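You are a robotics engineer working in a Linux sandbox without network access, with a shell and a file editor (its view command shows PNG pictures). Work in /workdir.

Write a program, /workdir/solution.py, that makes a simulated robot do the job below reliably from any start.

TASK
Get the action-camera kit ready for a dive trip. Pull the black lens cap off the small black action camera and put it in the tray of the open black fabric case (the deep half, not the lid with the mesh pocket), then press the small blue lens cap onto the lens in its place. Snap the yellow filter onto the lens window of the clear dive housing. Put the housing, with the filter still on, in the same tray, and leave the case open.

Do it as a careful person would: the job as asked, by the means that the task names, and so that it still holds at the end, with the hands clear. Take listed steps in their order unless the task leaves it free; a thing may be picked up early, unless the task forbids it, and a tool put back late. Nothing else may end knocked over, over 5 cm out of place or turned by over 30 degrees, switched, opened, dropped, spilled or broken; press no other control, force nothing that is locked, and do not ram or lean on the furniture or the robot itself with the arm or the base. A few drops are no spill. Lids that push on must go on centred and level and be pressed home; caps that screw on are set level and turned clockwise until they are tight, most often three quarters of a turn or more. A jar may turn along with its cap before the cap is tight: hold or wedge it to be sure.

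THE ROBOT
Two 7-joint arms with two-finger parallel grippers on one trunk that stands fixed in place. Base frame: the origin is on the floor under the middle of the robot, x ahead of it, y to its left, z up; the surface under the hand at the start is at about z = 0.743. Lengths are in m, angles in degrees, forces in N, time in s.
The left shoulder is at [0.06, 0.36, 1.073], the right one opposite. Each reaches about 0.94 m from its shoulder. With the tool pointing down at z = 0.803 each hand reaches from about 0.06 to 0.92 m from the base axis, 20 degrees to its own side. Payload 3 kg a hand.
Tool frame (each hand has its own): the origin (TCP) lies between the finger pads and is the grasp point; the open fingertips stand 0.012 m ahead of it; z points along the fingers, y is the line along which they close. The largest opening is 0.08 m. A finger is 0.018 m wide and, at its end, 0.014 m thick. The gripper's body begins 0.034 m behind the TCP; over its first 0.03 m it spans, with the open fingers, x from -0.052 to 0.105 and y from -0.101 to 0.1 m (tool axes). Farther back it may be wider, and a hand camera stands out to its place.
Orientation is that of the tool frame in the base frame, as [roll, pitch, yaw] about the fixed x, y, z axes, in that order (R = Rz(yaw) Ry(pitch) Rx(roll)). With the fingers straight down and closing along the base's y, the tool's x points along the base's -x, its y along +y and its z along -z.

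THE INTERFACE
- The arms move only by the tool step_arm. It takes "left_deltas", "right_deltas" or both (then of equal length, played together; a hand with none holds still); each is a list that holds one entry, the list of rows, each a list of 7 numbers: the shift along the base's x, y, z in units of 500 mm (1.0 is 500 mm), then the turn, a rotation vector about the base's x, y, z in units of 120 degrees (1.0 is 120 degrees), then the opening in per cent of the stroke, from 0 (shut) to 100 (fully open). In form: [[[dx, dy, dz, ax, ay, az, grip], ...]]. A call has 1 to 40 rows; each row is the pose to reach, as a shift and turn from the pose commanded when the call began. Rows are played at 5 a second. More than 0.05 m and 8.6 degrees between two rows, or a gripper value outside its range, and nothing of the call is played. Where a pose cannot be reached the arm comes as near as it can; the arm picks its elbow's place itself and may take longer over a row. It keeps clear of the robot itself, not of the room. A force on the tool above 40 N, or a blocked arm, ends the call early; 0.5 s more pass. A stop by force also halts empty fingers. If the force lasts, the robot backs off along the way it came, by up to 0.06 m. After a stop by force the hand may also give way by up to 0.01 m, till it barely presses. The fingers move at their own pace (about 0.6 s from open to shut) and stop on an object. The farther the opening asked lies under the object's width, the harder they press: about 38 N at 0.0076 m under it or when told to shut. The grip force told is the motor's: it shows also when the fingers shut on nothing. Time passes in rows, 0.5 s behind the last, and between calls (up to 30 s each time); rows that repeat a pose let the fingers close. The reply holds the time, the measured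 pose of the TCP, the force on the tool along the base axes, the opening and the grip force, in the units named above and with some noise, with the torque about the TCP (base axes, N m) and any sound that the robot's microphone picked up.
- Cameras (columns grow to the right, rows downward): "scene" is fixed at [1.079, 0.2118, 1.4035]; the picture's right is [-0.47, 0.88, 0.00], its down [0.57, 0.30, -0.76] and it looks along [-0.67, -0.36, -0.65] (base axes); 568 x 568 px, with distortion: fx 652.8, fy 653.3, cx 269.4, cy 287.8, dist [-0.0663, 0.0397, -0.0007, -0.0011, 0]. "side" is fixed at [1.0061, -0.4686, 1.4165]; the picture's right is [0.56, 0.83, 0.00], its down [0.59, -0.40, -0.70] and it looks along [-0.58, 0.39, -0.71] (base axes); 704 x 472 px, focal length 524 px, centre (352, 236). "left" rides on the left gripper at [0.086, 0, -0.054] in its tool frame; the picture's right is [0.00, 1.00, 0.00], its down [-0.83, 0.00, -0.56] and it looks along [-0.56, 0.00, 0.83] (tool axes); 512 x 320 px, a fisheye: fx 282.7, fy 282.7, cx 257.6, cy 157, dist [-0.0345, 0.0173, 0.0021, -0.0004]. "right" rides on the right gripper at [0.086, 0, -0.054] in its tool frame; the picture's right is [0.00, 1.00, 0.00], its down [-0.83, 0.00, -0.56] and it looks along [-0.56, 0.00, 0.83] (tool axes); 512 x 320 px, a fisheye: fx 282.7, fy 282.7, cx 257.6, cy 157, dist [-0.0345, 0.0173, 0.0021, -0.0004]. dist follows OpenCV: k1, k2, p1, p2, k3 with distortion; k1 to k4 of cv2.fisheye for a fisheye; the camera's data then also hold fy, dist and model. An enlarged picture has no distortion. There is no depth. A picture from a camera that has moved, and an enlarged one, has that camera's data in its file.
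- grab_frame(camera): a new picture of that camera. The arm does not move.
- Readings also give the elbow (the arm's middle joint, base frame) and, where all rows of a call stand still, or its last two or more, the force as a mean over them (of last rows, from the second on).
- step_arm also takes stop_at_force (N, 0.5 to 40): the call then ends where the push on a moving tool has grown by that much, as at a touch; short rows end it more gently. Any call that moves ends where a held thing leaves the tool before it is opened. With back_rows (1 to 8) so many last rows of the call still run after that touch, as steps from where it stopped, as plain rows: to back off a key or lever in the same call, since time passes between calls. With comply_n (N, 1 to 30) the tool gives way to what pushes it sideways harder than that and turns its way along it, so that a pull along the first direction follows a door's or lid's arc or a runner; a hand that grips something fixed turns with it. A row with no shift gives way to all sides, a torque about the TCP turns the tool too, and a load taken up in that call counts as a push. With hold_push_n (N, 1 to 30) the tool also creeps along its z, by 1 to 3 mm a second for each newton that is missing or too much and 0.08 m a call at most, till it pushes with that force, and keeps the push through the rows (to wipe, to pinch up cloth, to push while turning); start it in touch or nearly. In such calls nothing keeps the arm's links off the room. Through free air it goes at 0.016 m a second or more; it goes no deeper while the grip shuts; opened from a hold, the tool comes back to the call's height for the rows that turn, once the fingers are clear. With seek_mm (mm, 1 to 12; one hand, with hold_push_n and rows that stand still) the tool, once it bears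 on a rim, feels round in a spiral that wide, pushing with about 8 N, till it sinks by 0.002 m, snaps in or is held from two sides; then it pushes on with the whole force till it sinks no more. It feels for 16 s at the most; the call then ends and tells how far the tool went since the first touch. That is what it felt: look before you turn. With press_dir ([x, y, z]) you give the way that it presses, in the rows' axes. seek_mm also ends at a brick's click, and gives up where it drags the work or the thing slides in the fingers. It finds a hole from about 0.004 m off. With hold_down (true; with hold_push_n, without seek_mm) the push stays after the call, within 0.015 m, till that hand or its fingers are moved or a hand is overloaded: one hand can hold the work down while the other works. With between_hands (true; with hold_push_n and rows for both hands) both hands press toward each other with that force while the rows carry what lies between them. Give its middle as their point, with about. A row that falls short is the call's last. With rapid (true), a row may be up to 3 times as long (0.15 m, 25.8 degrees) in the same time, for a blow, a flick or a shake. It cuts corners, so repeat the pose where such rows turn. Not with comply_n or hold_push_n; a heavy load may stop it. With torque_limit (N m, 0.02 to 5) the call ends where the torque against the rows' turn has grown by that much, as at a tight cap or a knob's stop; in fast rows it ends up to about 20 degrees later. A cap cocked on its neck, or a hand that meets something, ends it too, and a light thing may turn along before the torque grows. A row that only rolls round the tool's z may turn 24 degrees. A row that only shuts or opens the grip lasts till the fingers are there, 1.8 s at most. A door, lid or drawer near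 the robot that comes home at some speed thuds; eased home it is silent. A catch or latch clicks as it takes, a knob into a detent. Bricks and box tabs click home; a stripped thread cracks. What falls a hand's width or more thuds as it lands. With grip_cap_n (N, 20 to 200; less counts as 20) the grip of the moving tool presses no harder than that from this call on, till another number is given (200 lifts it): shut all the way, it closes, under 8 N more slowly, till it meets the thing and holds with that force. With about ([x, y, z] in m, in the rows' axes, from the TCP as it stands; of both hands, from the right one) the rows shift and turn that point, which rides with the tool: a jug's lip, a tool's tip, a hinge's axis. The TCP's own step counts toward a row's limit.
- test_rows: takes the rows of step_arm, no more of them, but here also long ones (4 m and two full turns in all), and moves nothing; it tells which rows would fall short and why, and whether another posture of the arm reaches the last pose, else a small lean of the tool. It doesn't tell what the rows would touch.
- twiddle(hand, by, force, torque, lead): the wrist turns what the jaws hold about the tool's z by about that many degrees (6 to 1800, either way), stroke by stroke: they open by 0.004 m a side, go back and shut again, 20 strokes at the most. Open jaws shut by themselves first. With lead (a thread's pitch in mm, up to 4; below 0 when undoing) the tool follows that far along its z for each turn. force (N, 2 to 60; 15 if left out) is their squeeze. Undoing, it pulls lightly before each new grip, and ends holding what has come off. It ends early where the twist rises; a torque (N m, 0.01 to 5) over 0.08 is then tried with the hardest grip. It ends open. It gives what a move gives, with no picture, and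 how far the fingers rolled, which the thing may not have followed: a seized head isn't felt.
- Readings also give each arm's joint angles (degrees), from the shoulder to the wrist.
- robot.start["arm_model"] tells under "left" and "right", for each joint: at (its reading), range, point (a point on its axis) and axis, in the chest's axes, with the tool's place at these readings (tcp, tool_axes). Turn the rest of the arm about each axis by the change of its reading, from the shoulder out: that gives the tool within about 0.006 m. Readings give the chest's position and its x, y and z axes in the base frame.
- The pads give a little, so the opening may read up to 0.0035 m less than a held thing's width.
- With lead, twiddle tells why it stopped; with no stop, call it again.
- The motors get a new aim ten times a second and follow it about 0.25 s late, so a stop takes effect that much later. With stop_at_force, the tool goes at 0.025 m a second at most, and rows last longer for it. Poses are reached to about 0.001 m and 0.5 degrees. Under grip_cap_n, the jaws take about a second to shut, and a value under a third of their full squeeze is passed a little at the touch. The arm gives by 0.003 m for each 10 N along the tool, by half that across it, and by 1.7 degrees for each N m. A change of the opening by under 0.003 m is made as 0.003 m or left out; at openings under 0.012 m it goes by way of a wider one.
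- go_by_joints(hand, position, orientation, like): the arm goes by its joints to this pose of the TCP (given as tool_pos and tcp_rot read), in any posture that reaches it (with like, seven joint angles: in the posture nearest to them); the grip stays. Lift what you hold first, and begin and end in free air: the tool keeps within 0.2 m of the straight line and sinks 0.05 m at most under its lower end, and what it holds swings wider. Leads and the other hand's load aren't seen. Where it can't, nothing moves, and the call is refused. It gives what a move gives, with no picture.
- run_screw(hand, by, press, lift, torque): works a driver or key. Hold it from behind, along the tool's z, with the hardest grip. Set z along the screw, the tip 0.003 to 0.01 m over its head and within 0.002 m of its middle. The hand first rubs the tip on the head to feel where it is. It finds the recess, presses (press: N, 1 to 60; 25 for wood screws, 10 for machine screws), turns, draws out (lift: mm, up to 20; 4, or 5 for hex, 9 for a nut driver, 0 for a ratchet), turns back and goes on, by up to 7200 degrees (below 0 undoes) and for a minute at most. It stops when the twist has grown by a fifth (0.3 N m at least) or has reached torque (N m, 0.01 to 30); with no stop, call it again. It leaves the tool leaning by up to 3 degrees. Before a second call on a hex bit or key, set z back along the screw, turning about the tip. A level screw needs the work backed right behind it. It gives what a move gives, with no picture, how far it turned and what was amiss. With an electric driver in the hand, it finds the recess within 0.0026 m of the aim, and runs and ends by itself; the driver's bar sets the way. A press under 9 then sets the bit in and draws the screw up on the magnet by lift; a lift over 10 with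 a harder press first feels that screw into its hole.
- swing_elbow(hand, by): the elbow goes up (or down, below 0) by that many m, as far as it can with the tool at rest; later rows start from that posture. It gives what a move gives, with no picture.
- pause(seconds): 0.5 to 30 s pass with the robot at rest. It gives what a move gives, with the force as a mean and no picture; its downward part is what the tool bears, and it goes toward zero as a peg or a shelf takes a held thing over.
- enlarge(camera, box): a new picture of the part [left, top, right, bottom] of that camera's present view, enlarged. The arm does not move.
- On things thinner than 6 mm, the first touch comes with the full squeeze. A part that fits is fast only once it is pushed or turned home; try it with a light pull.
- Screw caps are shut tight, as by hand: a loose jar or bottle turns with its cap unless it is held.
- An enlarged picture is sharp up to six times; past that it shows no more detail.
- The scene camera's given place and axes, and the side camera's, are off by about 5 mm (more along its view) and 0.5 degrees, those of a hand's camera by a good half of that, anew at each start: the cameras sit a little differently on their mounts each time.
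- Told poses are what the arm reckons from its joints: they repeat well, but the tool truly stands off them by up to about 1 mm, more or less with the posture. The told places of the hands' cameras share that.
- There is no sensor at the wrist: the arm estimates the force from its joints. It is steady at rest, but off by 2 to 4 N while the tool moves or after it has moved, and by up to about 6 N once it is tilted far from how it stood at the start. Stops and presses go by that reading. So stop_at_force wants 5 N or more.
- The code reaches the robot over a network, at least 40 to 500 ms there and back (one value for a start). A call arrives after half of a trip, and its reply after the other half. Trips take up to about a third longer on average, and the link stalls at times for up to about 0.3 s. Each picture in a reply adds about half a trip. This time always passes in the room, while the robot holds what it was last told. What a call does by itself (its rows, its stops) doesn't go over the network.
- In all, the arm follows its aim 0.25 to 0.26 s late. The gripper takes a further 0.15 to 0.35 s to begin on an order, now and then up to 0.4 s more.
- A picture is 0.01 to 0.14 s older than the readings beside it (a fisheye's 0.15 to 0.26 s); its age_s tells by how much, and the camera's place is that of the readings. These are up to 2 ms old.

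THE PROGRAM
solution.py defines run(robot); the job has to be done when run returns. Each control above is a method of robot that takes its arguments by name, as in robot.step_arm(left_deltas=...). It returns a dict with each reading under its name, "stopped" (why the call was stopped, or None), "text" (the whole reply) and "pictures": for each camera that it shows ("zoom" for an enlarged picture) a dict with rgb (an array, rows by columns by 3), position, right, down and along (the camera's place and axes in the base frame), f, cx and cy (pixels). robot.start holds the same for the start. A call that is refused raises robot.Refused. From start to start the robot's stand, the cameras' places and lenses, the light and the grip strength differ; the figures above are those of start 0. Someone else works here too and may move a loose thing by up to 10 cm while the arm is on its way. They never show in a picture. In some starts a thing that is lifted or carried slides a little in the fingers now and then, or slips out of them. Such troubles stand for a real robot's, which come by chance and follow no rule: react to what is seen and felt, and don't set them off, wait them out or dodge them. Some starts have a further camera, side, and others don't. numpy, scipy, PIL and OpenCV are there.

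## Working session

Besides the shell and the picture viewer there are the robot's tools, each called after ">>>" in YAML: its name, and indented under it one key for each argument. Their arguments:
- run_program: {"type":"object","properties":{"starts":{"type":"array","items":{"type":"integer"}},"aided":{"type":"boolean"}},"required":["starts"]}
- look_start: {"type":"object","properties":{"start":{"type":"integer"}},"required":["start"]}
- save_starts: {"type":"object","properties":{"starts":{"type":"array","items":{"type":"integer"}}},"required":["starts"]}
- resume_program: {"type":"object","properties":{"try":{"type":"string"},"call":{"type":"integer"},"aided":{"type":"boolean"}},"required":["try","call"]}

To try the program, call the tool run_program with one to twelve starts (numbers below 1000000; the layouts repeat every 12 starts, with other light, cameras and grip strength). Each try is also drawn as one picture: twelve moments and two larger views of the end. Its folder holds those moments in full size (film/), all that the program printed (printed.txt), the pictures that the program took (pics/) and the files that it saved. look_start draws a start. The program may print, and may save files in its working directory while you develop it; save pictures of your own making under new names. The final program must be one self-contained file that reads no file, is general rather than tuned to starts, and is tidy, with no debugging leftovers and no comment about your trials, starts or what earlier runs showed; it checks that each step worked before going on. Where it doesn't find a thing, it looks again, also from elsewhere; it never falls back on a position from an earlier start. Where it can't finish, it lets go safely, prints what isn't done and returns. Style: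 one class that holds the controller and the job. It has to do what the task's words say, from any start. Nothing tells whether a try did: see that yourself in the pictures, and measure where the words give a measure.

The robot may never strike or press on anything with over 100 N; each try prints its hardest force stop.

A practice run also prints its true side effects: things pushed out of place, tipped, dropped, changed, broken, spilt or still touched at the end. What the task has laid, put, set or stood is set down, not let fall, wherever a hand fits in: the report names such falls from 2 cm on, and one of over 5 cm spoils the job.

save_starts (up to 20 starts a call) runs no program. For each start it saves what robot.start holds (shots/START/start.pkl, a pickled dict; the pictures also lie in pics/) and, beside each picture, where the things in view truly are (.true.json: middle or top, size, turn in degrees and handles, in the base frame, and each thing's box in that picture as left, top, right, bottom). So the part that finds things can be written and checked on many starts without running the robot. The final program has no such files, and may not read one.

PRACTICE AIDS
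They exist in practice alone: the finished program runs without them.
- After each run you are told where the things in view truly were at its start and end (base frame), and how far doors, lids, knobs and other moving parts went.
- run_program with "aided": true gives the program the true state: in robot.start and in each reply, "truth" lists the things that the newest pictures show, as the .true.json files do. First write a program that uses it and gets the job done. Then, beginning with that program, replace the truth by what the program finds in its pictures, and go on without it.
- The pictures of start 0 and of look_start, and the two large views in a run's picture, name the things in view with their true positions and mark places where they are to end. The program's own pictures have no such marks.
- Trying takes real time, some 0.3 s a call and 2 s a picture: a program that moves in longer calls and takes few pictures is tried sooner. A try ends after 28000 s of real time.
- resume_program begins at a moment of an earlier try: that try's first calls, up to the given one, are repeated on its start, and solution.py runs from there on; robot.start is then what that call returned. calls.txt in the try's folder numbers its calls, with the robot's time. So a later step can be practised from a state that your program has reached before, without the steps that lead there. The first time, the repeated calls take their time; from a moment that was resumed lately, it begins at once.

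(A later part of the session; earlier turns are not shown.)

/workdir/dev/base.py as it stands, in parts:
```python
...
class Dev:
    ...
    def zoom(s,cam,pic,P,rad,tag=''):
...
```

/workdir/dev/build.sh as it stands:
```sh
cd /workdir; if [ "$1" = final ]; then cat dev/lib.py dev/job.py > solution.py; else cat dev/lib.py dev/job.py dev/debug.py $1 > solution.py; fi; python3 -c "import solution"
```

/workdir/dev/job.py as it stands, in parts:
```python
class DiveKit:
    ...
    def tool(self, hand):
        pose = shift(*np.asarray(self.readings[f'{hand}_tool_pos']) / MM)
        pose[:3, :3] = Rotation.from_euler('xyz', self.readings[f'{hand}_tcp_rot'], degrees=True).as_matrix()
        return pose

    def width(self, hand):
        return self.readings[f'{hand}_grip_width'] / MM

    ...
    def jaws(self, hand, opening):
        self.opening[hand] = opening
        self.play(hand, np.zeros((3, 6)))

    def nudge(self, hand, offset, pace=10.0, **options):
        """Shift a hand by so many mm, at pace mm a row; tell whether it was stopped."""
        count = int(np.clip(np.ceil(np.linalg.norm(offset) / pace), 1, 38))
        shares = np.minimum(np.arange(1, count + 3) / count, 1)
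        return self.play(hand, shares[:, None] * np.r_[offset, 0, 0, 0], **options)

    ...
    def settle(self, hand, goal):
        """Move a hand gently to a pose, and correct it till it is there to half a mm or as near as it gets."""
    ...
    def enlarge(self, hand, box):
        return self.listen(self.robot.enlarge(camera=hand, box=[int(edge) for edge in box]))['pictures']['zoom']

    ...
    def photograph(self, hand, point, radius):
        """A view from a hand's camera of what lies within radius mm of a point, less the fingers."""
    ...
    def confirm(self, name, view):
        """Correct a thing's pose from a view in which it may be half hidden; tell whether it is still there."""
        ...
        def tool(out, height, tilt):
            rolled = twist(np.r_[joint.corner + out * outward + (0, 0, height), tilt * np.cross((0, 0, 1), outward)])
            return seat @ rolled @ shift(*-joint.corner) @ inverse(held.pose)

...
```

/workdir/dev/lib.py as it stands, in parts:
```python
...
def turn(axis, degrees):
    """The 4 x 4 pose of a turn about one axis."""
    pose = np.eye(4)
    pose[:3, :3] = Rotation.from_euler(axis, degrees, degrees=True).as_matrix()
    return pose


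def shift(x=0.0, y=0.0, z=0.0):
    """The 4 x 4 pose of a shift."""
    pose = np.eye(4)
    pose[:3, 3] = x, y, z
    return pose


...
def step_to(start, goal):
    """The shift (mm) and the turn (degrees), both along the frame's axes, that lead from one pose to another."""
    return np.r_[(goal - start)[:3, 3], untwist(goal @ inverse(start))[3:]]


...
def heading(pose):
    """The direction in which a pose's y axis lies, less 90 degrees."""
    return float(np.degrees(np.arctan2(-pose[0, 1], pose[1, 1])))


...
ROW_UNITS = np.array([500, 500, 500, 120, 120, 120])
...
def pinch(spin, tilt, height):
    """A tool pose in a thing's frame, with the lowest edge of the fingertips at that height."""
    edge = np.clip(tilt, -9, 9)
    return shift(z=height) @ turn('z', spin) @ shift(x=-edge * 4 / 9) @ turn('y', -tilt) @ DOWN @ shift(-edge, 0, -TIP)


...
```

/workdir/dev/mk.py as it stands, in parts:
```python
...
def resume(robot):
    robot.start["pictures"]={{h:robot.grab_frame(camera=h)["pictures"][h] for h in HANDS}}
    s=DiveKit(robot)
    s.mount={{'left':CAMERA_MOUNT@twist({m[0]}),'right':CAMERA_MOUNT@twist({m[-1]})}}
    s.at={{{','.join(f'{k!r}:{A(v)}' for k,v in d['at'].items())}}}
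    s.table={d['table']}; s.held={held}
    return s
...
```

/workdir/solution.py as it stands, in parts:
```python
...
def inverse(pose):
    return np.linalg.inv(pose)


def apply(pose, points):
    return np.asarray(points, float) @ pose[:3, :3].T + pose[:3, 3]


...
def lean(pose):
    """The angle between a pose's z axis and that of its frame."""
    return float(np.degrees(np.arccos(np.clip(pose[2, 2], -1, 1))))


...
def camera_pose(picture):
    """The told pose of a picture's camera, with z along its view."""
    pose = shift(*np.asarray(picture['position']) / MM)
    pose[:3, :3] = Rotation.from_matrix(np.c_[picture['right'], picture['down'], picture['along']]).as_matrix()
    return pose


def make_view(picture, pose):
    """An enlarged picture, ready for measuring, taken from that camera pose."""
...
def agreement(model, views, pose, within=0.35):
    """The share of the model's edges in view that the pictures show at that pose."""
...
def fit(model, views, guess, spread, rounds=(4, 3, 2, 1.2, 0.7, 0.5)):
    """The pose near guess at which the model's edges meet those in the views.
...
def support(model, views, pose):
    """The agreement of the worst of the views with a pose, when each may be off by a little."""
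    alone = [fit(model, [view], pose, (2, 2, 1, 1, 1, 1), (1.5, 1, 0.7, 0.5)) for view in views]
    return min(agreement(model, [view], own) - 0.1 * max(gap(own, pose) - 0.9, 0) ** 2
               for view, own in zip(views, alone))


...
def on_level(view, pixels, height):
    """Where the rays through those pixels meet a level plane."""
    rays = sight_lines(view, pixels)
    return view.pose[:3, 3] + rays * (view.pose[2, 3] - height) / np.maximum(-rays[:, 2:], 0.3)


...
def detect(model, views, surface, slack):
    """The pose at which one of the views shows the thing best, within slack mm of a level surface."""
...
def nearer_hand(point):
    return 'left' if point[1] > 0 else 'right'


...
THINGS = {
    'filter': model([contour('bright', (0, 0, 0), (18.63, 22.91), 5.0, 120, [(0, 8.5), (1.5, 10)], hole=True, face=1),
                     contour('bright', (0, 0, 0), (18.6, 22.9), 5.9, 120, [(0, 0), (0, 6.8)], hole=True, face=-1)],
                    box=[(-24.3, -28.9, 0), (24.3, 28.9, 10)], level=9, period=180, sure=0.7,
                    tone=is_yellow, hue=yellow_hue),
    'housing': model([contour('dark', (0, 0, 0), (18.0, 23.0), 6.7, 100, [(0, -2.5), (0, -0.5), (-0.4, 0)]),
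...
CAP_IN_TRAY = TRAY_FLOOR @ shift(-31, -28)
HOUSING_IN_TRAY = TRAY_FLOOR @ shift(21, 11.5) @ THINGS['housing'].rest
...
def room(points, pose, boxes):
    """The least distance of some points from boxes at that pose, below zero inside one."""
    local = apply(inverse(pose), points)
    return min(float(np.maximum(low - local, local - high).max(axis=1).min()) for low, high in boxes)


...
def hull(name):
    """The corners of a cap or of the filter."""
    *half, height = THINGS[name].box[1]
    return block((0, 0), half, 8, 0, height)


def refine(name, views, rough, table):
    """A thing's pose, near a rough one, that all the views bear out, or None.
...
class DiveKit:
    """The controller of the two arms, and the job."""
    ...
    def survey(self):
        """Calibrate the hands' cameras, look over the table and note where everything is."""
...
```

```bash
cd /workdir/dev && cat > t21.py <<'EOF'
# black cap in the tray: collect view pairs from final-build runs -> out/traycap.pkl
import sys,glob,json,pickle,cv2,numpy as np; sys.path.insert(0,'/workdir')
from solution import *
from multiprocessing import Pool
def load(f):
    p=json.load(open(f[:-4]+'.json')); p['rgb']=cv2.imread(f)[...,::-1].copy(); p['file']=f; return p
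def one(d):
    cv2.setNumThreads(1)
    fs=sorted(glob.glob(d+'/pics/*zoom.png'),key=lambda f:int(f.split('/')[-1].split('_')[0]))
    P=[load(f) for f in fs]
    k=DiveKit(SimpleNamespace(start=pickle.load(open('/workdir/shots/0/start.pkl','rb'))))
    it=iter(P); k.jaws=k.travel=lambda *a:None; k.enlarge=lambda *a:next(it)
    pose=lambda p,h:camera_pose(p)@inverse(k.told_mount[h])@k.mount[h]
    def ov(spot):
        p=next(it); return make_view(p,pose(p,nearer_hand(spot)))
    k.overview=ov; k.survey()
    goal=k.at['case']@CAP_IN_TRAY; h=nearer_hand(goal[:,3]); out=[]
    for i,p in enumerate(P[:48]):
        v=make_view(p,pose(p,h)); mid=on_level(v,[np.array(v.grey.shape[::-1])/2],goal[2,3])[0]
        dist=np.linalg.norm(v.pose[:3,3]-goal[:3,3])
        if i>15 and np.linalg.norm(mid-goal[:3,3])<15 and 130<dist<200: out.append((i,p['file'],v.pose,round(dist)))
    return dict(run=d.split('/')[-1],table=k.table,goal=goal,case=k.at['case'],views=out)
if __name__=='__main__':
    ds=sorted(sum((glob.glob(f'/workdir/runs/{r}_*') for r in sys.argv[1:]),[]))
    with Pool(8) as pool: R=pool.map(one,ds)
    pickle.dump(R,open('out/traycap.pkl','wb'))
    for r in R: print(r['run'],[(v[0],v[3]) for v in r['views']])
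EOF
nproc; time python3 t21.py 033 035
```

```text
2
033_start100 [(23, 167), (24, 167)]
033_start101 [(23, 179), (24, 180)]
033_start102 [(23, 174), (24, 174)]
033_start103 [(23, 170), (24, 170)]
033_start104 [(23, 171), (24, 170)]
033_start105 [(23, 173), (24, 173)]
033_start106 [(23, 175), (24, 175), (25, 175), (26, 171), (27, 173), (34, 176), (35, 176)]
033_start107 [(23, 172), (24, 176)]
033_start108 [(23, 171), (24, 171)]
033_start109 [(23, 172), (24, 172)]
033_start110 [(23, 177), (24, 177)]
033_start111 [(23, 169), (24, 169)]
035_start123459 [(23, 178), (24, 177)]
035_start17293 [(23, 172), (24, 173)]
035_start250012 [(23, 173), (24, 172)]
035_start333341 [(23, 168), (24, 169)]
035_start480006 [(23, 175), (24, 172), (25, 173), (44, 174), (45, 173)]
035_start4812 [(23, 173), (24, 173)]
035_start512347 [(23, 179), (24, 179)]
035_start60338 [(23, 166), (24, 165)]
035_start678908 [(23, 172), (24, 172)]
035_start777777 [(23, 175), (24, 174)]
035_start854326 [(23, 172), (24, 172)]
035_start999983 [(23, 167), (24, 172), (25, 177), (26, 175), (31, 167), (32, 171)]
real	8m1.339s
user	15m46.944s
sys	0m4.983s
```

```bash
cd /workdir/dev && cat > t22.py <<'EOF'
import sys,json,pickle,cv2,numpy as np; sys.path.insert(0,'/workdir')
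from solution import *
np.set_printoptions(suppress=True,precision=1)
def view(v):
    p=json.load(open(v[1][:-4]+'.json')); p['rgb']=cv2.imread(v[1])[...,::-1].copy(); return make_view(p,v[2])
T=THINGS['black cap']
if __name__=='__main__':
  for r in pickle.load(open('out/traycap.pkl','rb')):
    V={v[0]:v for v in r['views']}
    pairs={'033_start106':[(23,24),(25,26),(26,27),(34,35)],'035_start480006':[(44,45)],'035_start999983':[(23,24),(25,26),(31,32)]}.get(r['run'],[(23,24)])
    for a,b in pairs:
        vs=[view(V[a]),view(V[b])]
        rough=detect(T,vs[:1],r['goal'][2,3],9)
        if rough is None: print(r['run'],a,'no rough'); continue
        pose=refine('black cap',vs,rough,r['table'])
        p=pose if pose is not None else fit(T,vs,rough,(3,3,3,1,1,3),(3,2.5,2,2))
        print(r['run'][9:],a,'rough %.2f'%agreement(T,vs[:1],rough),'OK' if pose is not None else 'NONE','sup %.2f'%support(T,vs,p),(inverse(r['goal'])@p)[:3,3],'lean %.0f'%lean(p))
EOF
OMP_NUM_THREADS=1 python3 t22.py
```

```text
100 23 rough 0.88 OK sup 0.69 [ 1.1 -2.6 -0.7] lean 0
101 23 rough 0.99 OK sup 0.93 [ 3.2 -2.3 -1.5] lean 0
102 23 rough 0.94 OK sup 0.79 [ 0.8 -0.7  0.4] lean 0
103 23 rough 0.83 OK sup 0.68 [ 0.1 -0.3  0.9] lean 0
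104 23 rough 0.85 OK sup 0.70 [ 1.8 -3.5 -1. ] lean 0
105 23 rough 0.99 OK sup 0.85 [ 3.2 -1.4 -0.8] lean 0
106 23 rough 0.90 OK sup 0.78 [ 1.4 -2.4 -0.5] lean 0
106 25 rough 0.64 OK sup 0.89 [ 1.7 -1.7 -1.4] lean 0
033_start106 26 no rough
106 34 rough 0.88 OK sup 0.77 [ 1.2 -2.7  0.1] lean 0
107 23 rough 0.99 OK sup 0.85 [ 2.  -1.7  1. ] lean 0
108 23 rough 0.94 OK sup 0.77 [ 1.3 -2.   1.3] lean 0
109 23 rough 0.97 OK sup 0.76 [ 2.7 -1.9 -1.2] lean 0
110 23 rough 0.95 OK sup 0.85 [ 3.9 -4.8 -0.3] lean 0
111 23 rough 0.96 OK sup 0.77 [ 1.8 -3.7  0.2] lean 0
123459 23 rough 1.00 OK sup 0.88 [ 1.8 -1.5 -1.1] lean 1
17293 23 rough 0.88 NONE sup 0.28 [-4.7  5.5 -7.6] lean 0
250012 23 rough 0.95 OK sup 0.74 [ 1.3 -1.3 -0.3] lean 0
333341 23 rough 0.96 OK sup 0.77 [ 2.2 -2.  -0.4] lean 0
480006 44 rough 0.77 OK sup 0.79 [ 4.5 -1.8  0.5] lean 0
4812 23 rough 0.95 OK sup 0.81 [ 3.5 -2.4 -1.5] lean 0
512347 23 rough 0.89 OK sup 0.76 [ 2.6 -0.7 -2. ] lean 0
60338 23 rough 0.96 OK sup 0.79 [ 2.  -3.7 -0.2] lean 0
678908 23 rough 1.00 OK sup 0.91 [ 0.9 -2.  -0.2] lean 0
777777 23 rough 0.97 OK sup 0.79 [ 1.1 -2.4 -0.8] lean 1
854326 23 rough 0.86 OK sup 0.72 [ 2.4 -3.1  1. ] lean 0
999983 23 rough 0.73 NONE sup 0.57 [ 2.4 -1.3 -0.6] lean 0
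999983 25 rough 0.89 OK sup 0.88 [ 3.  -1.4 -0.7] lean 0
999983 31 rough 0.73 OK sup 0.71 [-4.8 -1.9  0. ] lean 0
```

```bash
cd /workdir && cp dev/job.py dev/out/job_v6_snag.py && cp dev/out/job_v5.py dev/job.py && sh dev/build.sh
```

```text
(no output)
```

>>> run_program:
  starts: [106,999983]

```text
start 106: the program ran to its end; ended at 510 s after 249 calls; force stops 0; side effects: none; picture: runs/045_start106/film.png
truly, at the start (base frame, m): action camera middle [0.639, -0.113, 0.749], turned -86.0 degrees; clear dive housing middle [0.584, 0.081, 0.754], turned -83.0 degrees; black storage case tray top [0.756, -0.014, 0.737], turned -73.0 degrees; yellow dive filter middle [0.565, 0.22, 0.737], turned -83.0 degrees; housing latch middle [0.587, 0.124, 0.745], turned to -0.0 degrees (shut 0.0, open 80.0); housing thumb screw middle [0.552, 0.091, 0.748], turned to 0.0 degrees (shut 0.0, open 180.0); housing buckle middle [0.545, 0.066, 0.748], turned to 0.0 degrees (shut 0.0, open -50.0); housing record button middle [0.622, 0.103, 0.748], slid to -0.0 (shut 0.0, open 0.003); housing back door middle [0.592, 0.082, 0.734], turned to -0.0 degrees (shut 0.0, open 150.0); blue storage case zip middle [0.703, 0.374, 0.758], slid to 0.104 (shut 0.104, open 0.0); camera power button middle [0.65, -0.133, 0.76], slid to -0.0 (shut 0.0, open 0.001); camera record button middle [0.616, -0.131, 0.744], slid to -0.0 (shut 0.0, open 0.001); black lens cap middle [0.629, -0.098, 0.763], turned -86.0 degrees; camera battery door middle [0.641, -0.147, 0.746], turned to 0.2 degrees (shut 0.0, open 90.0); blue lens cap middle [0.514, -0.028, 0.735], turned -83.0 degrees; mount thumb screw middle [0.676, -0.133, 0.748], turned to 0.0 degrees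 (shut 0.0, open 180.0)
truly, at the end (base frame, m): action camera middle [0.643, -0.115, 0.749], turned -85.0 degrees; clear dive housing middle [0.754, 0.011, 0.76], turned -73.0 degrees; black storage case tray top [0.756, -0.014, 0.737], turned -73.0 degrees; parcel scale tare button middle [0.621, 0.624, 0.751], slid to -0.0 (shut 0.0, open 0.002); blue storage case zip middle [0.703, 0.374, 0.758], slid to 0.104 (shut 0.104, open 0.0); blue storage case lid middle [0.765, 0.43, 0.791], turned to -0.0 degrees (shut 0.0, open 180.0); blue storage case middle [0.765, 0.43, 0.75], turned -87.0 degrees; parcel scale middle [0.7, 0.689, 0.741], turned -83.0 degrees; magenta dive filter middle [0.844, -0.502, 0.737], turned -75.0 degrees; camera battery middle [0.83, -0.381, 0.737], turned -108.0 degrees; thumb screw middle [0.752, -0.267, 0.739], turned -53.0 degrees; camera battery door middle [0.645, -0.149, 0.746], turned to 0.2 degrees (shut 0.0, open 90.0); camera battery middle [0.851, -0.313, 0.737], turned -69.0 degrees; camera power button middle [0.654, -0.135, 0.759], slid to -0.0 (shut 0.0, open 0.001); camera record button middle [0.62, -0.134, 0.744], slid to -0.0 (shut 0.0, open 0.001); mount thumb screw middle [0.68, -0.135, 0.748], turned to 0.0 degrees (shut 0.0, open 180.0)
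truly, parts that move: housing latch turns from 0 (shut) to 80 (open) degrees: -0 at the start, -0 to -0 on the way, -0 at the end; housing thumb screw turns from 0 (shut) to 180 (open) degrees: 0 at the start, 0 to 0 on the way, 0 at the end; housing buckle turns from 0 (shut) to -50 (open) degrees: 0 at the start, 0 to 0 on the way, 0 at the end; housing record button slides from 0 (shut) to 3 (open) mm: -0 at the start, -0 to -0 on the way, -0 at the end; housing back door turns from 0 (shut) to 150 (open) degrees: -0 at the start, -0 to 0.1 on the way, -0 at the end; blue storage case zip slides from 104 (shut) to 0 (open) mm: 104 at the start, 104 to 104 on the way, 104 at the end; camera power button slides from 0 (shut) to 1 (open) mm: -0 at the start, -0 to -0 on the way, -0 at the end; camera record button slides from 0 (shut) to 1 (open) mm: -0 at the start, -0 to -0 on the way, -0 at the end

start 999983: the program ran to its end; ended at 451 s after 256 calls; force stops 0; side effects: none; picture: runs/045_start999983/film.png
truly, at the start (base frame, m): action camera middle [0.698, -0.086, 0.756], turned -87.0 degrees; clear dive housing middle [0.646, 0.108, 0.761], turned -84.0 degrees; black storage case tray top [0.817, 0.011, 0.744], turned -74.0 degrees; camera power button middle [0.709, -0.107, 0.766], slid to -0.0 (shut 0.0, open 0.001); black lens cap middle [0.689, -0.071, 0.769], turned -87.0 degrees; camera battery door middle [0.7, -0.121, 0.752], turned to 0.2 degrees (shut 0.0, open 90.0); mount thumb screw middle [0.735, -0.107, 0.755], turned to 0.0 degrees (shut 0.0, open 180.0); tilting camera mount middle [0.731, -0.085, 0.755], turned -87.0 degrees; housing thumb screw middle [0.614, 0.119, 0.754], turned to 0.0 degrees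 (shut 0.0, open 180.0); yellow dive filter middle [0.629, 0.247, 0.743], turned -84.0 degrees; mount buckle middle [0.746, -0.085, 0.756], turned to 0.0 degrees (shut 0.0, open 50.0); housing buckle middle [0.606, 0.093, 0.754], turned to 0.0 degrees (shut 0.0, open -50.0); fitted adhesive base middle [0.752, -0.083, 0.756], turned -90.0 degrees; blue lens cap middle [0.575, 0.0, 0.742], turned -84.0 degrees; housing latch middle [0.649, 0.151, 0.752], turned to -0.0 degrees (shut 0.0, open 80.0); thumb screw middle [0.809, -0.242, 0.745], turned -54.0 degrees
truly, at the end (base frame, m): action camera middle [0.702, -0.089, 0.756], turned -86.0 degrees; clear dive housing middle [0.816, 0.038, 0.766], turned -74.0 degrees; black storage case tray top [0.817, 0.011, 0.744], turned -74.0 degrees; parcel scale tare button middle [0.69, 0.651, 0.757], slid to -0.0 (shut 0.0, open 0.002); blue storage case lid middle [0.831, 0.454, 0.798], turned to -0.0 degrees (shut 0.0, open 180.0); blue storage case middle [0.831, 0.454, 0.756], turned -88.0 degrees; parcel scale middle [0.77, 0.715, 0.747], turned -84.0 degrees; magenta dive filter middle [0.898, -0.478, 0.743], turned -76.0 degrees; camera battery middle [0.885, -0.357, 0.744], turned -109.0 degrees; thumb screw middle [0.809, -0.242, 0.745], turned -54.0 degrees
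truly, parts that move: camera power button slides from 0 (shut) to 1 (open) mm: -0 at the start, -0 to -0 on the way, -0 at the end; camera battery door turns from 0 (shut) to 90 (open) degrees: 0.2 at the start, 0.2 to 0.2 on the way, 0.2 at the end; mount thumb screw turns from 0 (shut) to 180 (open) degrees: 0 at the start, 0 to 0 on the way, 0 at the end; housing thumb screw turns from 0 (shut) to 180 (open) degrees: 0 at the start, 0 to 0 on the way, 0 at the end; mount buckle turns from 0 (shut) to 50 (open) degrees: 0 at the start, 0 to 0.1 on the way, 0.1 at the end; housing buckle turns from 0 (shut) to -50 (open) degrees: 0 at the start, 0 to 0 on the way, 0 at the end; housing latch turns from 0 (shut) to 80 (open) degrees: -0 at the start, -0 to -0 on the way, -0 at the end; blue storage case zip slides from 104 (shut) to 0 (open) mm: 104 at the start, 104 to 104 on the way, 104 at the end
```

```bash
cd /workdir && for s in 106 999983; do echo == $s; grep -E "black cap|support|is_in_tray|stow_cap|!!" runs/045_start$s/log.txt | grep -v "^ *#" | sed -n 1,34p | cut -c1-170; done; grep -E "blue cap middle|blue lens cap" /dev/null; python3 - <<'EOF'
import json
for s in (106,):
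    import glob
    for f in glob.glob(f'/workdir/shots/{s}/pics/*scene*.true.json'):
        for t in json.load(open(f)):
            if 'cap' in str(t.get('name','')): print(t)
EOF
```

```text
== 106
      support 0.94
> stow_cap
      support 0.71
  > locate black cap
    > measure black cap (608.18 -23.65 733.01 | h-26.30 t0.00,-0.10) 0
      detect black cap [11] (606.49 -24.50 734.44 | h152.54 t-0.04,-0.01) [0.81] 0.3s
      fit black cap [11, 12] (608.39 -22.99 731.20 | h152.84 t-0.13,-0.09) d [-0.99 -2.21 -3.25 -0.07  0.09  0.29] agree [0.6, 0.79]
      best black cap [11, 12] (609.25 -22.65 730.13 | h153.35 t0.10,0.20) lean 0 sup 0.80
      support 0.80
  > is_in_tray black cap
  < is_in_tray False
  > plan black cap [(734.19 -49.03 735.98 | h17.26 t1.13,0.47),(734.19 -49.03 735.98 | h107.25 t0.47,-1.13),(734.19 -49.03 735.98 | h-162.74 t-1.13,-0.47),(734.19 -49.03 
  < plan ns(name=black cap,hand=right,grasp=(0.00 -0.00 13.00 | h180.00 t-0.00,0.00),goal=(734.19 -49.03 735.98 | h-162.74 t-1.13,-0.47))
  > take ns(name=black cap,hand=right,grasp=(0.00 -0.00 13.00 | h180.00 t-0.00,0.00),goal=(734.19 -49.03 735.98 | h-162.74 t-1.13,-0.47))
    confirm black cap 13 True (608.77 -23.23 731.14 | h153.27 t0.07,0.21) d [ 0.2  0.7  1.   0.   0.  -0.1] agree 0.90
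    confirm black cap 14 True (608.56 -23.28 731.85 | h152.86 t0.00,0.21) d [ 0.2  0.1  0.7  0.   0.1 -0.4] agree 0.99
< stow_cap False
> stow_cap
      support 0.70
  > locate black cap
    > measure black cap (734.32 -49.14 737.95 | h-162.54 t-1.19,-0.20) 100
      detect black cap [17] (735.47 -49.56 737.86 | h17.16 t0.04,-0.04) [0.85] 0.3s
      fit black cap [17, 18] (735.04 -49.43 737.54 | h17.31 t-0.05,0.05) d [-0.37  0.25 -0.32  0.09  0.09  0.15] agree [0.76, 0.59]
      best black cap [17, 18] (734.85 -49.27 737.33 | h17.96 t-0.05,-0.02) lean 0 sup 0.77
      support 0.77
  > is_in_tray black cap
  < is_in_tray True
< stow_cap True
      support 0.92
      support 0.96
      support 0.91
      support 0.86
      support 1.00
      support 0.74
== 999983
      support 0.93
> stow_cap
      support 0.70
  > locate black cap
    > measure black cap (676.67 14.23 739.71 | h-26.50 t0.00,-0.20) 0
      detect black cap [11] (675.69 12.48 738.39 | h153.57 t-0.10,-0.03) [0.91] 0.3s
      fit black cap [11, 12] (675.39 12.60 738.57 | h153.35 t-0.29,-0.07) d [ 0.32  0.03  0.18 -0.04  0.19 -0.22] agree [0.95, 0.87]
      best black cap [11, 12] (675.43 12.51 738.49 | h153.05 t-0.61,-0.18) lean 1 sup 0.95
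      support 0.95
  > is_in_tray black cap
  < is_in_tray False
  > plan black cap [(794.59 -23.98 742.47 | h16.12 t0.85,-0.20),(794.59 -23.98 742.47 | h106.12 t-0.20,-0.85),(794.59 -23.98 742.47 | h-163.88 t-0.85,0.20),(794.59 -23.98
  < plan ns(name=black cap,hand=right,grasp=(-2.70 0.00 14.00 | h180.00 t-8.00,0.00),goal=(794.59 -23.98 742.47 | h-163.88 t-0.85,0.20))
  > take ns(name=black cap,hand=right,grasp=(-2.70 0.00 14.00 | h180.00 t-8.00,0.00),goal=(794.59 -23.98 742.47 | h-163.88 t-0.85,0.20))
    confirm black cap 13 True (676.35 12.19 738.33 | h153.59 t-0.62,-0.17) d [-1.  -0.1 -0.2  0.   0.   0.5] agree 0.92
    confirm black cap 14 True (675.98 12.36 738.71 | h153.59 t-0.62,-0.15) d [0.4 0.  0.4 0.  0.  0. ] agree 0.78
< stow_cap False
> stow_cap
      support 0.71
  > locate black cap
    > measure black cap (794.63 -24.61 744.79 | h-163.81 t-1.12,-0.15) 100
      detect black cap [17] (792.85 -22.98 740.56 | h16.38 t-0.01,0.01) [0.69] 0.2s
      fit black cap [17, 18] (793.67 -23.83 742.55 | h16.44 t-0.01,0.06) d [ 0.55 -1.05  1.99  0.05  0.01  0.06] agree [0.6, 0.59]
      best black cap [17, 18] None 
      support 0.61
  > is_in_tray black cap
  < is_in_tray True
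< stow_cap True
      support 0.99
      support 0.96
      support 0.98
      support 0.92
      support 1.00
      support 0.74Traceback (most recent call last):
  File "<stdin>", line 6, in <module>
AttributeError: 'str' object has no attribute 'get'
```

```bash
cd /workdir && cat dev/x4.py; cat dev/st.py; cat dev/mk.py; ls runs/043_start854326 | head; grep -c . runs/043_start854326/log.txt; python3 dev/st.py 043 2>&1 | tail -20
```

```text
METHODS = [('slow', 400), ('fast', 400)]
def run(robot):
    k = resume(robot); h = 'right'; rng = np.random.default_rng(1); name = 'blue cap'
    def grips(ws):
        k.readings = robot.step_arm(right_deltas=[[[0] * 6 + [w / 0.8] for w in ws]]); k.opening[h] = ws[-1]
    for method, n in METHODS:
        for i in range(n):
            if i % 20 == 0:
                k.jaws(h, 45.4); k.nudge(h, (0, 0, 30))
                k.confirm(name, k.photograph(h, k.at[name][:3, 3], 40))
                goal = k.at[name] @ pinch(0, 0, 1); k.settle(h, goal)
            grips([29.9] * 3 if method == 'fast' else [39.8, 36.5, 36.5, 33.2, 33.2, 29.9, 29.9])
            w, g = k.width(h), k.readings['right_finger_force']
            log('STAT', method, i, round(w, 1), g)
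            if g > 6:
                k.enlarge(h, [130, 160, 380, 320]); k.jaws(h, 55); k.enlarge(h, [130, 160, 380, 320])
                k.nudge(h, (0, 0, 15)); k.jaws(h, 28)
                if k.readings['right_finger_force'] > 1.5:
                    print('snag', method, i); return
                k.jaws(h, 55); k.settle(h, goal)
            step = step_to(k.tool(h), goal @ shift(0, *rng.uniform(-.8, .8, 2))) / ROW_UNITS
            k.readings = robot.step_arm(right_deltas=[[[0] * 6 + [45.4 / .8]] * 3 + [step.tolist() + [45.4 / .8]]])
import glob,numpy as np
d=sorted(glob.glob('/workdir/runs/*'))[-1]
S=[l.split()[1:] for l in open(d+'/log.txt') if l.strip().startswith('STAT')]
for m in dict.fromkeys(s[0] for s in S):
    v=np.array([[float(x) for x in s[2:]] for s in S if s[0]==m]); q=[0,1,5,25,50,75,95,99,100]
    print(d[-18:],m,len(v),'w',np.percentile(v[:,0],q).round(1),'g',np.percentile(v[:,1],q).round(1))
# mk.py run view body.py : builds solution.py with a resume() that restores the state at that view
import sys,re,pickle,glob,os,numpy as np
sys.path.insert(0,'/workdir/dev')
from types import SimpleNamespace
run,view,body=sys.argv[1:4]
d=pickle.load(open(f'/workdir/runs/{run}/v{int(view):03d}.pkl','rb'))
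m=[[float(x) for x in l.split('[')[1].split(']')[0].split()] for l in open(f'/workdir/runs/{run}/log.txt') if l.strip().startswith('mount')]
A=lambda T:f'np.array({np.round(T,6).tolist()})'
held='None' if d['held'] is None else 'SimpleNamespace('+','.join(f'{k}={A(v) if isinstance(v,np.ndarray) else repr(v)}' for k,v in vars(d['held']).items())+')'
open('/workdir/dev/out/x.py','w').write(f'''
def resume(robot):
    robot.start["pictures"]={{h:robot.grab_frame(camera=h)["pictures"][h] for h in HANDS}}
    s=DiveKit(robot)
    s.mount={{'left':CAMERA_MOUNT@twist({m[0]}),'right':CAMERA_MOUNT@twist({m[-1]})}}
    s.at={{{','.join(f'{k!r}:{A(v)}' for k,v in d['at'].items())}}}
    s.table={d['table']}; s.held={held}
    return s
'''+open(body).read())
os.system('sh /workdir/dev/build.sh dev/out/x.py')
calls.txt
film
film.png
joints.txt
log.txt
pics
printed.txt
solution.py
v000.pkl
v001.pkl
1115
```

```bash
cd /workdir && awk '$1=="STAT" && $5>5' runs/043_start854326/log.txt | awk '{printf "%s:%s(%s,%s) ", substr($2,1,1),$3,$4,$5}'; echo; grep -n -i -E "force|stopp|block" runs/043_start854326/log.txt | grep -v stop_at_force | head -8 | cut -c1-220; python3 - <<'EOF'
import numpy as np
S=[l.split()[1:] for l in open('/workdir/runs/043_start854326/log.txt') if l.strip().startswith('STAT')]
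for m in dict.fromkeys(s[0] for s in S):
    v=np.array([[float(x) for x in s[2:]] for s in S if s[0]==m]); q=[0,1,5,25,50,75,95,99,100]
    print(m,len(v),'w',np.percentile(v[:,0],q).round(1),'g',np.percentile(v[:,1],q).round(1))
T=[(int(l.split()[0]),float(l.split()[1]),l.split()[3]) for l in open('/workdir/runs/043_start854326/calls.txt')]
print(len(T))
EOF
```

```text
s:72(24.5,11.7) s:124(33.7,22.5) s:152(30.1,5.7) f:276(30.3,6.3) f:302(32.1,13.9) 
slow 400 w [24.5 28.1 28.2 28.6 28.9 29.1 30.3 31.5 33.7] g [ 0.   1.4  2.2  2.9  3.2  3.5  3.9  4.4 22.5]
fast 400 w [27.4 28.2 28.4 28.6 29.8 30.3 30.3 30.4 32.1] g [ 1.5  1.8  2.   2.4  2.8  3.4  4.   4.3 13.9]
1949
```

```bash
cd /workdir && grep -n -E "^ *#(10[3-9]) " runs/036_start854326/log.txt | cut -c1-200; grep -n "confirm blue cap 2[34]" runs/036_start854326/log.txt | cut -c1-200
cat > dev/x5.py <<'EOF'
N = 2400
def run(robot):
    k = resume(robot); h = 'right'; rng = np.random.default_rng(2); name = 'blue cap'
    def raw(rows, tag):
        k.readings = robot.step_arm(right_deltas=[rows]); k.opening[h] = rows[-1][-1] * 0.8
        if k.readings['stopped']:
            log('STOP', tag, k.readings['stopped'], _p(k.tool(h)), k.width(h)); k.enlarge(h, [130, 160, 380, 320])
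    goal = k.tool(h)
    for i in range(N):
        method = (29.9, 31.4, 28.4)[(i // 20) % 3]
        if i % 20 == 0 and i:
            k.jaws(h, 45.4); k.nudge(h, (0, 0, 30))
            k.confirm(name, k.photograph(h, k.at[name][:3, 3], 40))
            flat = shift(*k.at[name][:2, 3], z0) @ turn('z', heading(k.at[name])); k.at[name] = flat
            goal = flat @ turn('z', rng.uniform(-1, 1)) @ pinch(0, 0, rng.uniform(0.5, 2)); k.settle(h, goal)
        if i == 0: z0 = k.at[name][2, 3]
        raw([[0] * 6 + [method / 0.8]] * 3, f'close {method} {i}')
        w, g = k.width(h), k.readings['right_finger_force']
        log('STAT', method, i, round(w, 1), g, round(k.tool(h)[2, 3], 1), k.readings['right_force'][2])
        if g > 7:
            k.enlarge(h, [130, 160, 380, 320]); k.jaws(h, 40)
            k.nudge(h, (0, 0, 15)); k.jaws(h, 28)
            if k.readings['right_finger_force'] > 1.5:
                print('snag', method, i); return
            k.jaws(h, 55); k.settle(h, goal)
        step = step_to(k.tool(h), goal @ shift(0, rng.uniform(-.8, .8), 0)) / ROW_UNITS * 0.6
        raw([[0] * 6 + [45.4 / .8]] * 3 + [step.tolist() + [45.4 / .8]], f'open {method} {i}')
EOF
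python3 dev/mk.py 036_start854326 24 dev/x5.py
```

```text
199:      #103 t196 r [ -0.2  -0.2 -41.6   0.    0.1   0. ] -> (514.50 -28.20 788.20 | h7.00 t-0.50,0.10) F [-0.7, -1.0, 1.2] w45.2/45 g 0.0 
200:      #104 view 23 right
203:        #105 t198 r [  0.1   0.4 -44.4  -0.2   0.1  -0.2] stop_at_force -> (514.90 -28.00 743.70 | h7.00 t-0.50,0.10) F [0.6, 0.9, 2.0] w45.2/45 g 0.0 
204:      #106 view 24 right
206:      #107 t200 r [0. 0. 0. 0. 0. 0.] -> (515.00 -28.00 744.10 | h7.00 t-0.10,-0.10) F [0.8, 1.1, 0.7] w28.6/30 g 3.9 
207:    #108 t202 r [ 0.   0.  46.1  0.   0.  -0. ] -> (515.00 -27.90 790.20 | h7.00 t-0.10,-0.20) F [0.6, 1.0, 2.0] w28.6/30 g 3.0 
208:    #109 t204 r [127.8 -68.4  13.4   0.6  -4.3  -2.7] -> (643.00 -96.70 803.70 | h4.32 t-4.70,0.30) F [0.4, 2.5, 2.6] w28.6/30 g 3.4 
201:      confirm blue cap 23 True (514.69 -27.82 730.82 | h6.85 t0.39,-0.05) d [ 0.  -0.1  0.1  0.   0.   0.1] agree 1.00
205:      confirm blue cap 24 True (514.35 -27.64 730.49 | h6.89 t0.41,-0.04) d [-0.3  0.2 -0.3  0.  -0.   0. ] agree 1.00
```

>>> resume_program:
  try: "035_start854326"
  call: 107

```text
start 854326: the program ran to its end; ended at 2572 s after 1388 calls; force stops 2, the hardest at 40 N; side effects: spare cap is still touched; picture: runs/046_start854326/film.png
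truly, at the start (base frame, m): action camera middle [0.639, -0.112, 0.747], turned -86.0 degrees; clear dive housing middle [0.584, 0.081, 0.753], turned -83.0 degrees; black storage case tray top [0.756, -0.013, 0.735], turned -73.0 degrees; yellow dive filter middle [0.565, 0.22, 0.735], turned -83.0 degrees; blue storage case zip middle [0.702, 0.375, 0.756], slid to 0.104 (shut 0.104, open 0.0); housing latch middle [0.587, 0.124, 0.743], turned to -0.0 degrees (shut 0.0, open 80.0); blue storage case lid middle [0.765, 0.43, 0.789], turned to -0.0 degrees (shut 0.0, open 180.0); housing record button middle [0.621, 0.103, 0.746], slid to -0.0 (shut 0.0, open 0.003); housing thumb screw middle [0.552, 0.092, 0.746], turned to 0.0 degrees (shut 0.0, open 180.0); housing back door middle [0.592, 0.082, 0.732], turned to -0.0 degrees (shut 0.0, open 150.0); housing buckle middle [0.545, 0.066, 0.746], turned to 0.0 degrees (shut 0.0, open -50.0); blue storage case middle [0.764, 0.43, 0.748], turned -87.0 degrees; clear cloth sleeve middle [0.772, 0.158, 0.731]; grey lens cloth middle [0.772, 0.153, 0.731], its own corners [[0.714, 0.216, 0.731], [0.724, 0.082, 0.734], [0.83, 0.09, 0.732], [0.82, 0.224, 0.731]], 100% lying open; camera power button middle [0.65, -0.133, 0.758], slid to -0.0 (shut 0.0, open 0.001); black lens cap middle [0.63, -0.098, 0.761], turned -86.0 degrees
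truly, at the end (base frame, m): action camera middle [0.639, -0.113, 0.747], turned -86.0 degrees; clear dive housing middle [0.584, 0.081, 0.753], turned -83.0 degrees; black storage case tray top [0.756, -0.013, 0.735], turned -73.0 degrees; blue lens cap middle [0.523, -0.006, 0.751], turned -81.0 degrees; housing buckle middle [0.545, 0.066, 0.746], turned to 0.0 degrees (shut 0.0, open -50.0); housing thumb screw middle [0.552, 0.092, 0.746], turned to 0.0 degrees (shut 0.0, open 180.0); housing back door middle [0.592, 0.082, 0.732], turned to -0.0 degrees (shut 0.0, open 150.0); housing latch middle [0.587, 0.124, 0.743], turned to -0.0 degrees (shut 0.0, open 80.0); housing record button middle [0.621, 0.103, 0.746], slid to -0.0 (shut 0.0, open 0.003); camera record button middle [0.616, -0.132, 0.743], slid to -0.0 (shut 0.0, open 0.001); black storage case zip middle [0.681, 0.018, 0.757], slid to 0.0 (shut 0.104, open 0.0); tilting camera mount middle [0.671, -0.11, 0.746], turned -86.0 degrees; camera power button middle [0.65, -0.133, 0.758], slid to -0.0 (shut 0.0, open 0.001); camera battery door middle [0.641, -0.147, 0.744], turned to 0.2 degrees (shut 0.0, open 90.0); battery door slide lock middle [0.651, -0.146, 0.756], slid to -0.0 (shut 0.0, open 0.005); mount buckle middle [0.686, -0.111, 0.748], turned to 0.1 degrees (shut 0.0, open 50.0)
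truly, parts that move: blue storage case zip slides from 104 (shut) to 0 (open) mm: 104 at the start, 104 to 104 on the way, 104 at the end; housing latch turns from 0 (shut) to 80 (open) degrees: -0 at the start, -0 to -0 on the way, -0 at the end; blue storage case lid turns from 0 (shut) to 180 (open) degrees: -0 at the start, -0 to -0 on the way, -0 at the end; housing record button slides from 0 (shut) to 3 (open) mm: -0 at the start, -0 to -0 on the way, -0 at the end; housing thumb screw turns from 0 (shut) to 180 (open) degrees: 0 at the start, 0 to 0 on the way, 0 at the end; housing back door turns from 0 (shut) to 150 (open) degrees: -0 at the start, -0 to -0 on the way, -0 at the end; housing buckle turns from 0 (shut) to -50 (open) degrees: 0 at the start, 0 to 0 on the way, 0 at the end; camera power button slides from 0 (shut) to 1 (open) mm: -0 at the start, -0 to -0 on the way, -0 at the end
snag 28.4 590
```

```bash
cd /workdir && cat > dev/st.py <<'EOF'
import glob,numpy as np
d=sorted(glob.glob('/workdir/runs/*'))[-1]
L=[l.strip() for l in open(d+'/log.txt')]
S=[l.split()[1:] for l in L if l.startswith('STAT')]
for m in dict.fromkeys(s[0] for s in S):
    v=np.array([[float(x) for x in s[1:]] for s in S if s[0]==m]); q=[0,1,5,50,95,99,100]
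    print(m,len(v),'w',np.percentile(v[:,1],q).round(1),'g',np.percentile(v[:,2],q).round(1),'odd',[tuple(r) for r in v[(v[:,2]>6)|(abs(v[:,4])>8)].tolist()][:12])
print('\n'.join(l[:200] for l in L if l.startswith('STOP'))[:1500])
EOF
python3 dev/st.py
```

```text
29.9 200 w [28.2 28.2 28.4 29.6 30.4 30.9 34. ] g [ 1.6  1.7  2.   2.8  3.8  4.5 24.4] odd [(253.0, 34.0, 24.4, 743.0, 3.1), (557.0, 30.3, 10.0, 744.0, 0.2)]
31.4 200 w [23.1 29.4 29.6 30.8 32.  32.8 33. ] g [0.2 0.7 1.1 2.1 3.  3.2 4.9] odd []
28.4 191 w [21.9 26.7 27.  28.7 29.1 29.4 31.8] g [ 1.8  2.6  2.7  3.5  5.  12.9 22.4] odd [(221.0, 21.9, 12.5, 744.5, 1.2), (281.0, 30.9, 16.6, 745.1, 2.7), (590.0, 31.8, 22.4, 744.2, 1.7)]
STOP close 31.4 31 stopped in row 3 (right hand): the held thing left the tool; the commanded pose is now the measured one (511.70 -26.50 743.90 | h6.80 t-0.30,0.10) 30.4
STOP close 28.4 105 stopped in row 2 (right hand): the held thing left the tool; the commanded pose is now the measured one (518.60 -23.10 745.00 | h6.40 t-0.10,-0.10) 27.4
STOP close 29.9 121 stopped in row 3 (right hand): the held thing left the tool; the commanded pose is now the measured one (519.20 -21.80 744.50 | h7.20 t-0.20,0.10) 28.9
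STOP close 31.4 141 stopped in row 3 (right hand): the held thing left the tool; the commanded pose is now the measured one (521.50 -21.40 744.10 | h7.70 t0.00,-0.10) 30.8
STOP close 28.4 179 stopped in row 3 (right hand): the held thing left the tool; the commanded pose is now the measured one (515.60 -22.60 743.20 | h9.10 t0.00,0.00) 27.0
STOP close 31.4 201 stopped in row 2 (right hand): the force on the tool passed its limit at 40 N (the readings are from after the stop); the commanded pose is now the measured one (511.40 -22.50 743.
STOP close 28.4 221 stopped in row 3 (right hand): the held thing left the tool; the commanded pose is now the measured one (513.10 -21.70 744.50 | h7.60 t0.00,0.10) 21.9
STOP close 28.4 230 stopped in row 1 (right hand): the held thing left the tool; the commanded pose is now the measured one (513.40 -21.70 743.90 | h7.70 t0.10,-0.00) 27.5
STOP close 28.4 232 stopped in row 3 (right hand): the held thing left the tool; the commanded po
```

```bash
cd /workdir; sh dev/build.sh final; cd dev; cat > t23.py <<'EOF'
import sys,glob,pickle,numpy as np; sys.path.insert(0,'/workdir')
from solution import *
out=[]
for d in sorted(glob.glob('/workdir/runs/02[6-9]_*')+glob.glob('/workdir/runs/03[0-2]_*')+glob.glob('/workdir/runs/045_*')):
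    fs=sorted(glob.glob(d+'/v*.pkl'))
    if len(fs)<25: continue
    for f in fs[19:]:
        v=pickle.load(open(f,'rb')); at=v['at']
        if 'black cap' in at and 'case' in at:
            l=inverse(at['case'])@at['black cap']
            if abs(l[0,3])<55 and abs(l[1,3])<75:
                cap=apply(at['black cap'],hull('black cap'))
                out.append((d[-11:],*(l-CAP_IN_TRAY)[:2,3],room(cap,at['case']@HOUSING_IN_TRAY,THINGS['housing'].solids)))
        break
a=np.array([o[1:] for o in out]); print(len(a)); np.set_printoptions(suppress=True,precision=1,linewidth=200)
for i in range(3): print(np.sort(a[:,i]))
EOF
python3 t23.py
```

```text
19
[-1.4 -0.8 -0.3 -0.3 -0.   0.1  0.2  0.2  0.3  0.5  0.5  1.   1.1  1.4  1.7  6.2  8.5 53.6 64.8]
[-0.9 -0.6 -0.6 -0.5 -0.3 -0.3 -0.2 -0.1  0.   0.   0.1  0.1  0.2  0.3  0.6  1.2  2.6 54.  56.4]
[-8.7 -2.5 -2.4 -1.7 -0.9 -0.8 -0.7 -0.7  0.   0.1  0.1  0.1  0.2  0.3  0.3  0.3  0.4  0.5  0.7]
```

```bash
cd /workdir && sh dev/build.sh && cat dev/sm.py | head -40
```

```text
# one line of key events for each start of a run
import sys,glob,re
for d in sorted(glob.glob(f'/workdir/runs/{sys.argv[1]}*'),key=lambda d:(d.split('/')[-1][:3],int(d.split('start')[-1]))):
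    ev=[];t=''
    for l in open(d+'/log.txt'):
        s=l.strip(); e=None
        m=re.match(r'#(\d+) t(\d+)',s)
        if m: t=m.group(0)
        if 'heard' in s:
            f=re.search(r'F \[.*?, .*?, (.*?)\]',s); e=s.split('heard:')[1].strip()[:30]+(f'@{float(f.group(1)):.0f}N' if f else '')
        elif s.startswith('!!'): e='!'+t.split()[0]+re.sub('.*slipped.*','slip',s[15:90]).replace(' the ',' ')
        elif s.startswith('< seating'): v=[float(x) for x in s[9:].strip(' []').split()]; e='s%.1f/%.1f/%.0f'%(max(map(abs,v[:2])),v[2],max(map(abs,v[3:])))
        elif s.startswith('detect') and 'None' in s: e='no-'+s[7:].split(' [')[0].replace(' ','')
        elif re.match(r'> (put_on|stow_housing|turn_over|lay_flat|stow_cap|pull_cap|fetch|level|upright|poke)',s): e=s[2:].replace(' cap','')[:16]
        elif s.startswith('< hook_on False'): e='nohook'
        elif s.startswith('< calibrate False'): e='nocal'
        elif s.startswith(('Traceback','NOTE')): e=s[:60].replace('NOTE ','')
        elif 'passed its' in s or 'blocked' in s: e='FORCE'+t.split()[0]
        if e:
            if ev and ev[-1][0]==e: ev[-1][1]+=1
            else: ev.append([e,1])
    print(d.split('/')[-1][4:],t,';'.join(e+(f'*{n}' if n>1 and e[0]!='!' else '') for e,n in ev)[:int(sys.argv[2]) if len(sys.argv)>2 else 700])
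```

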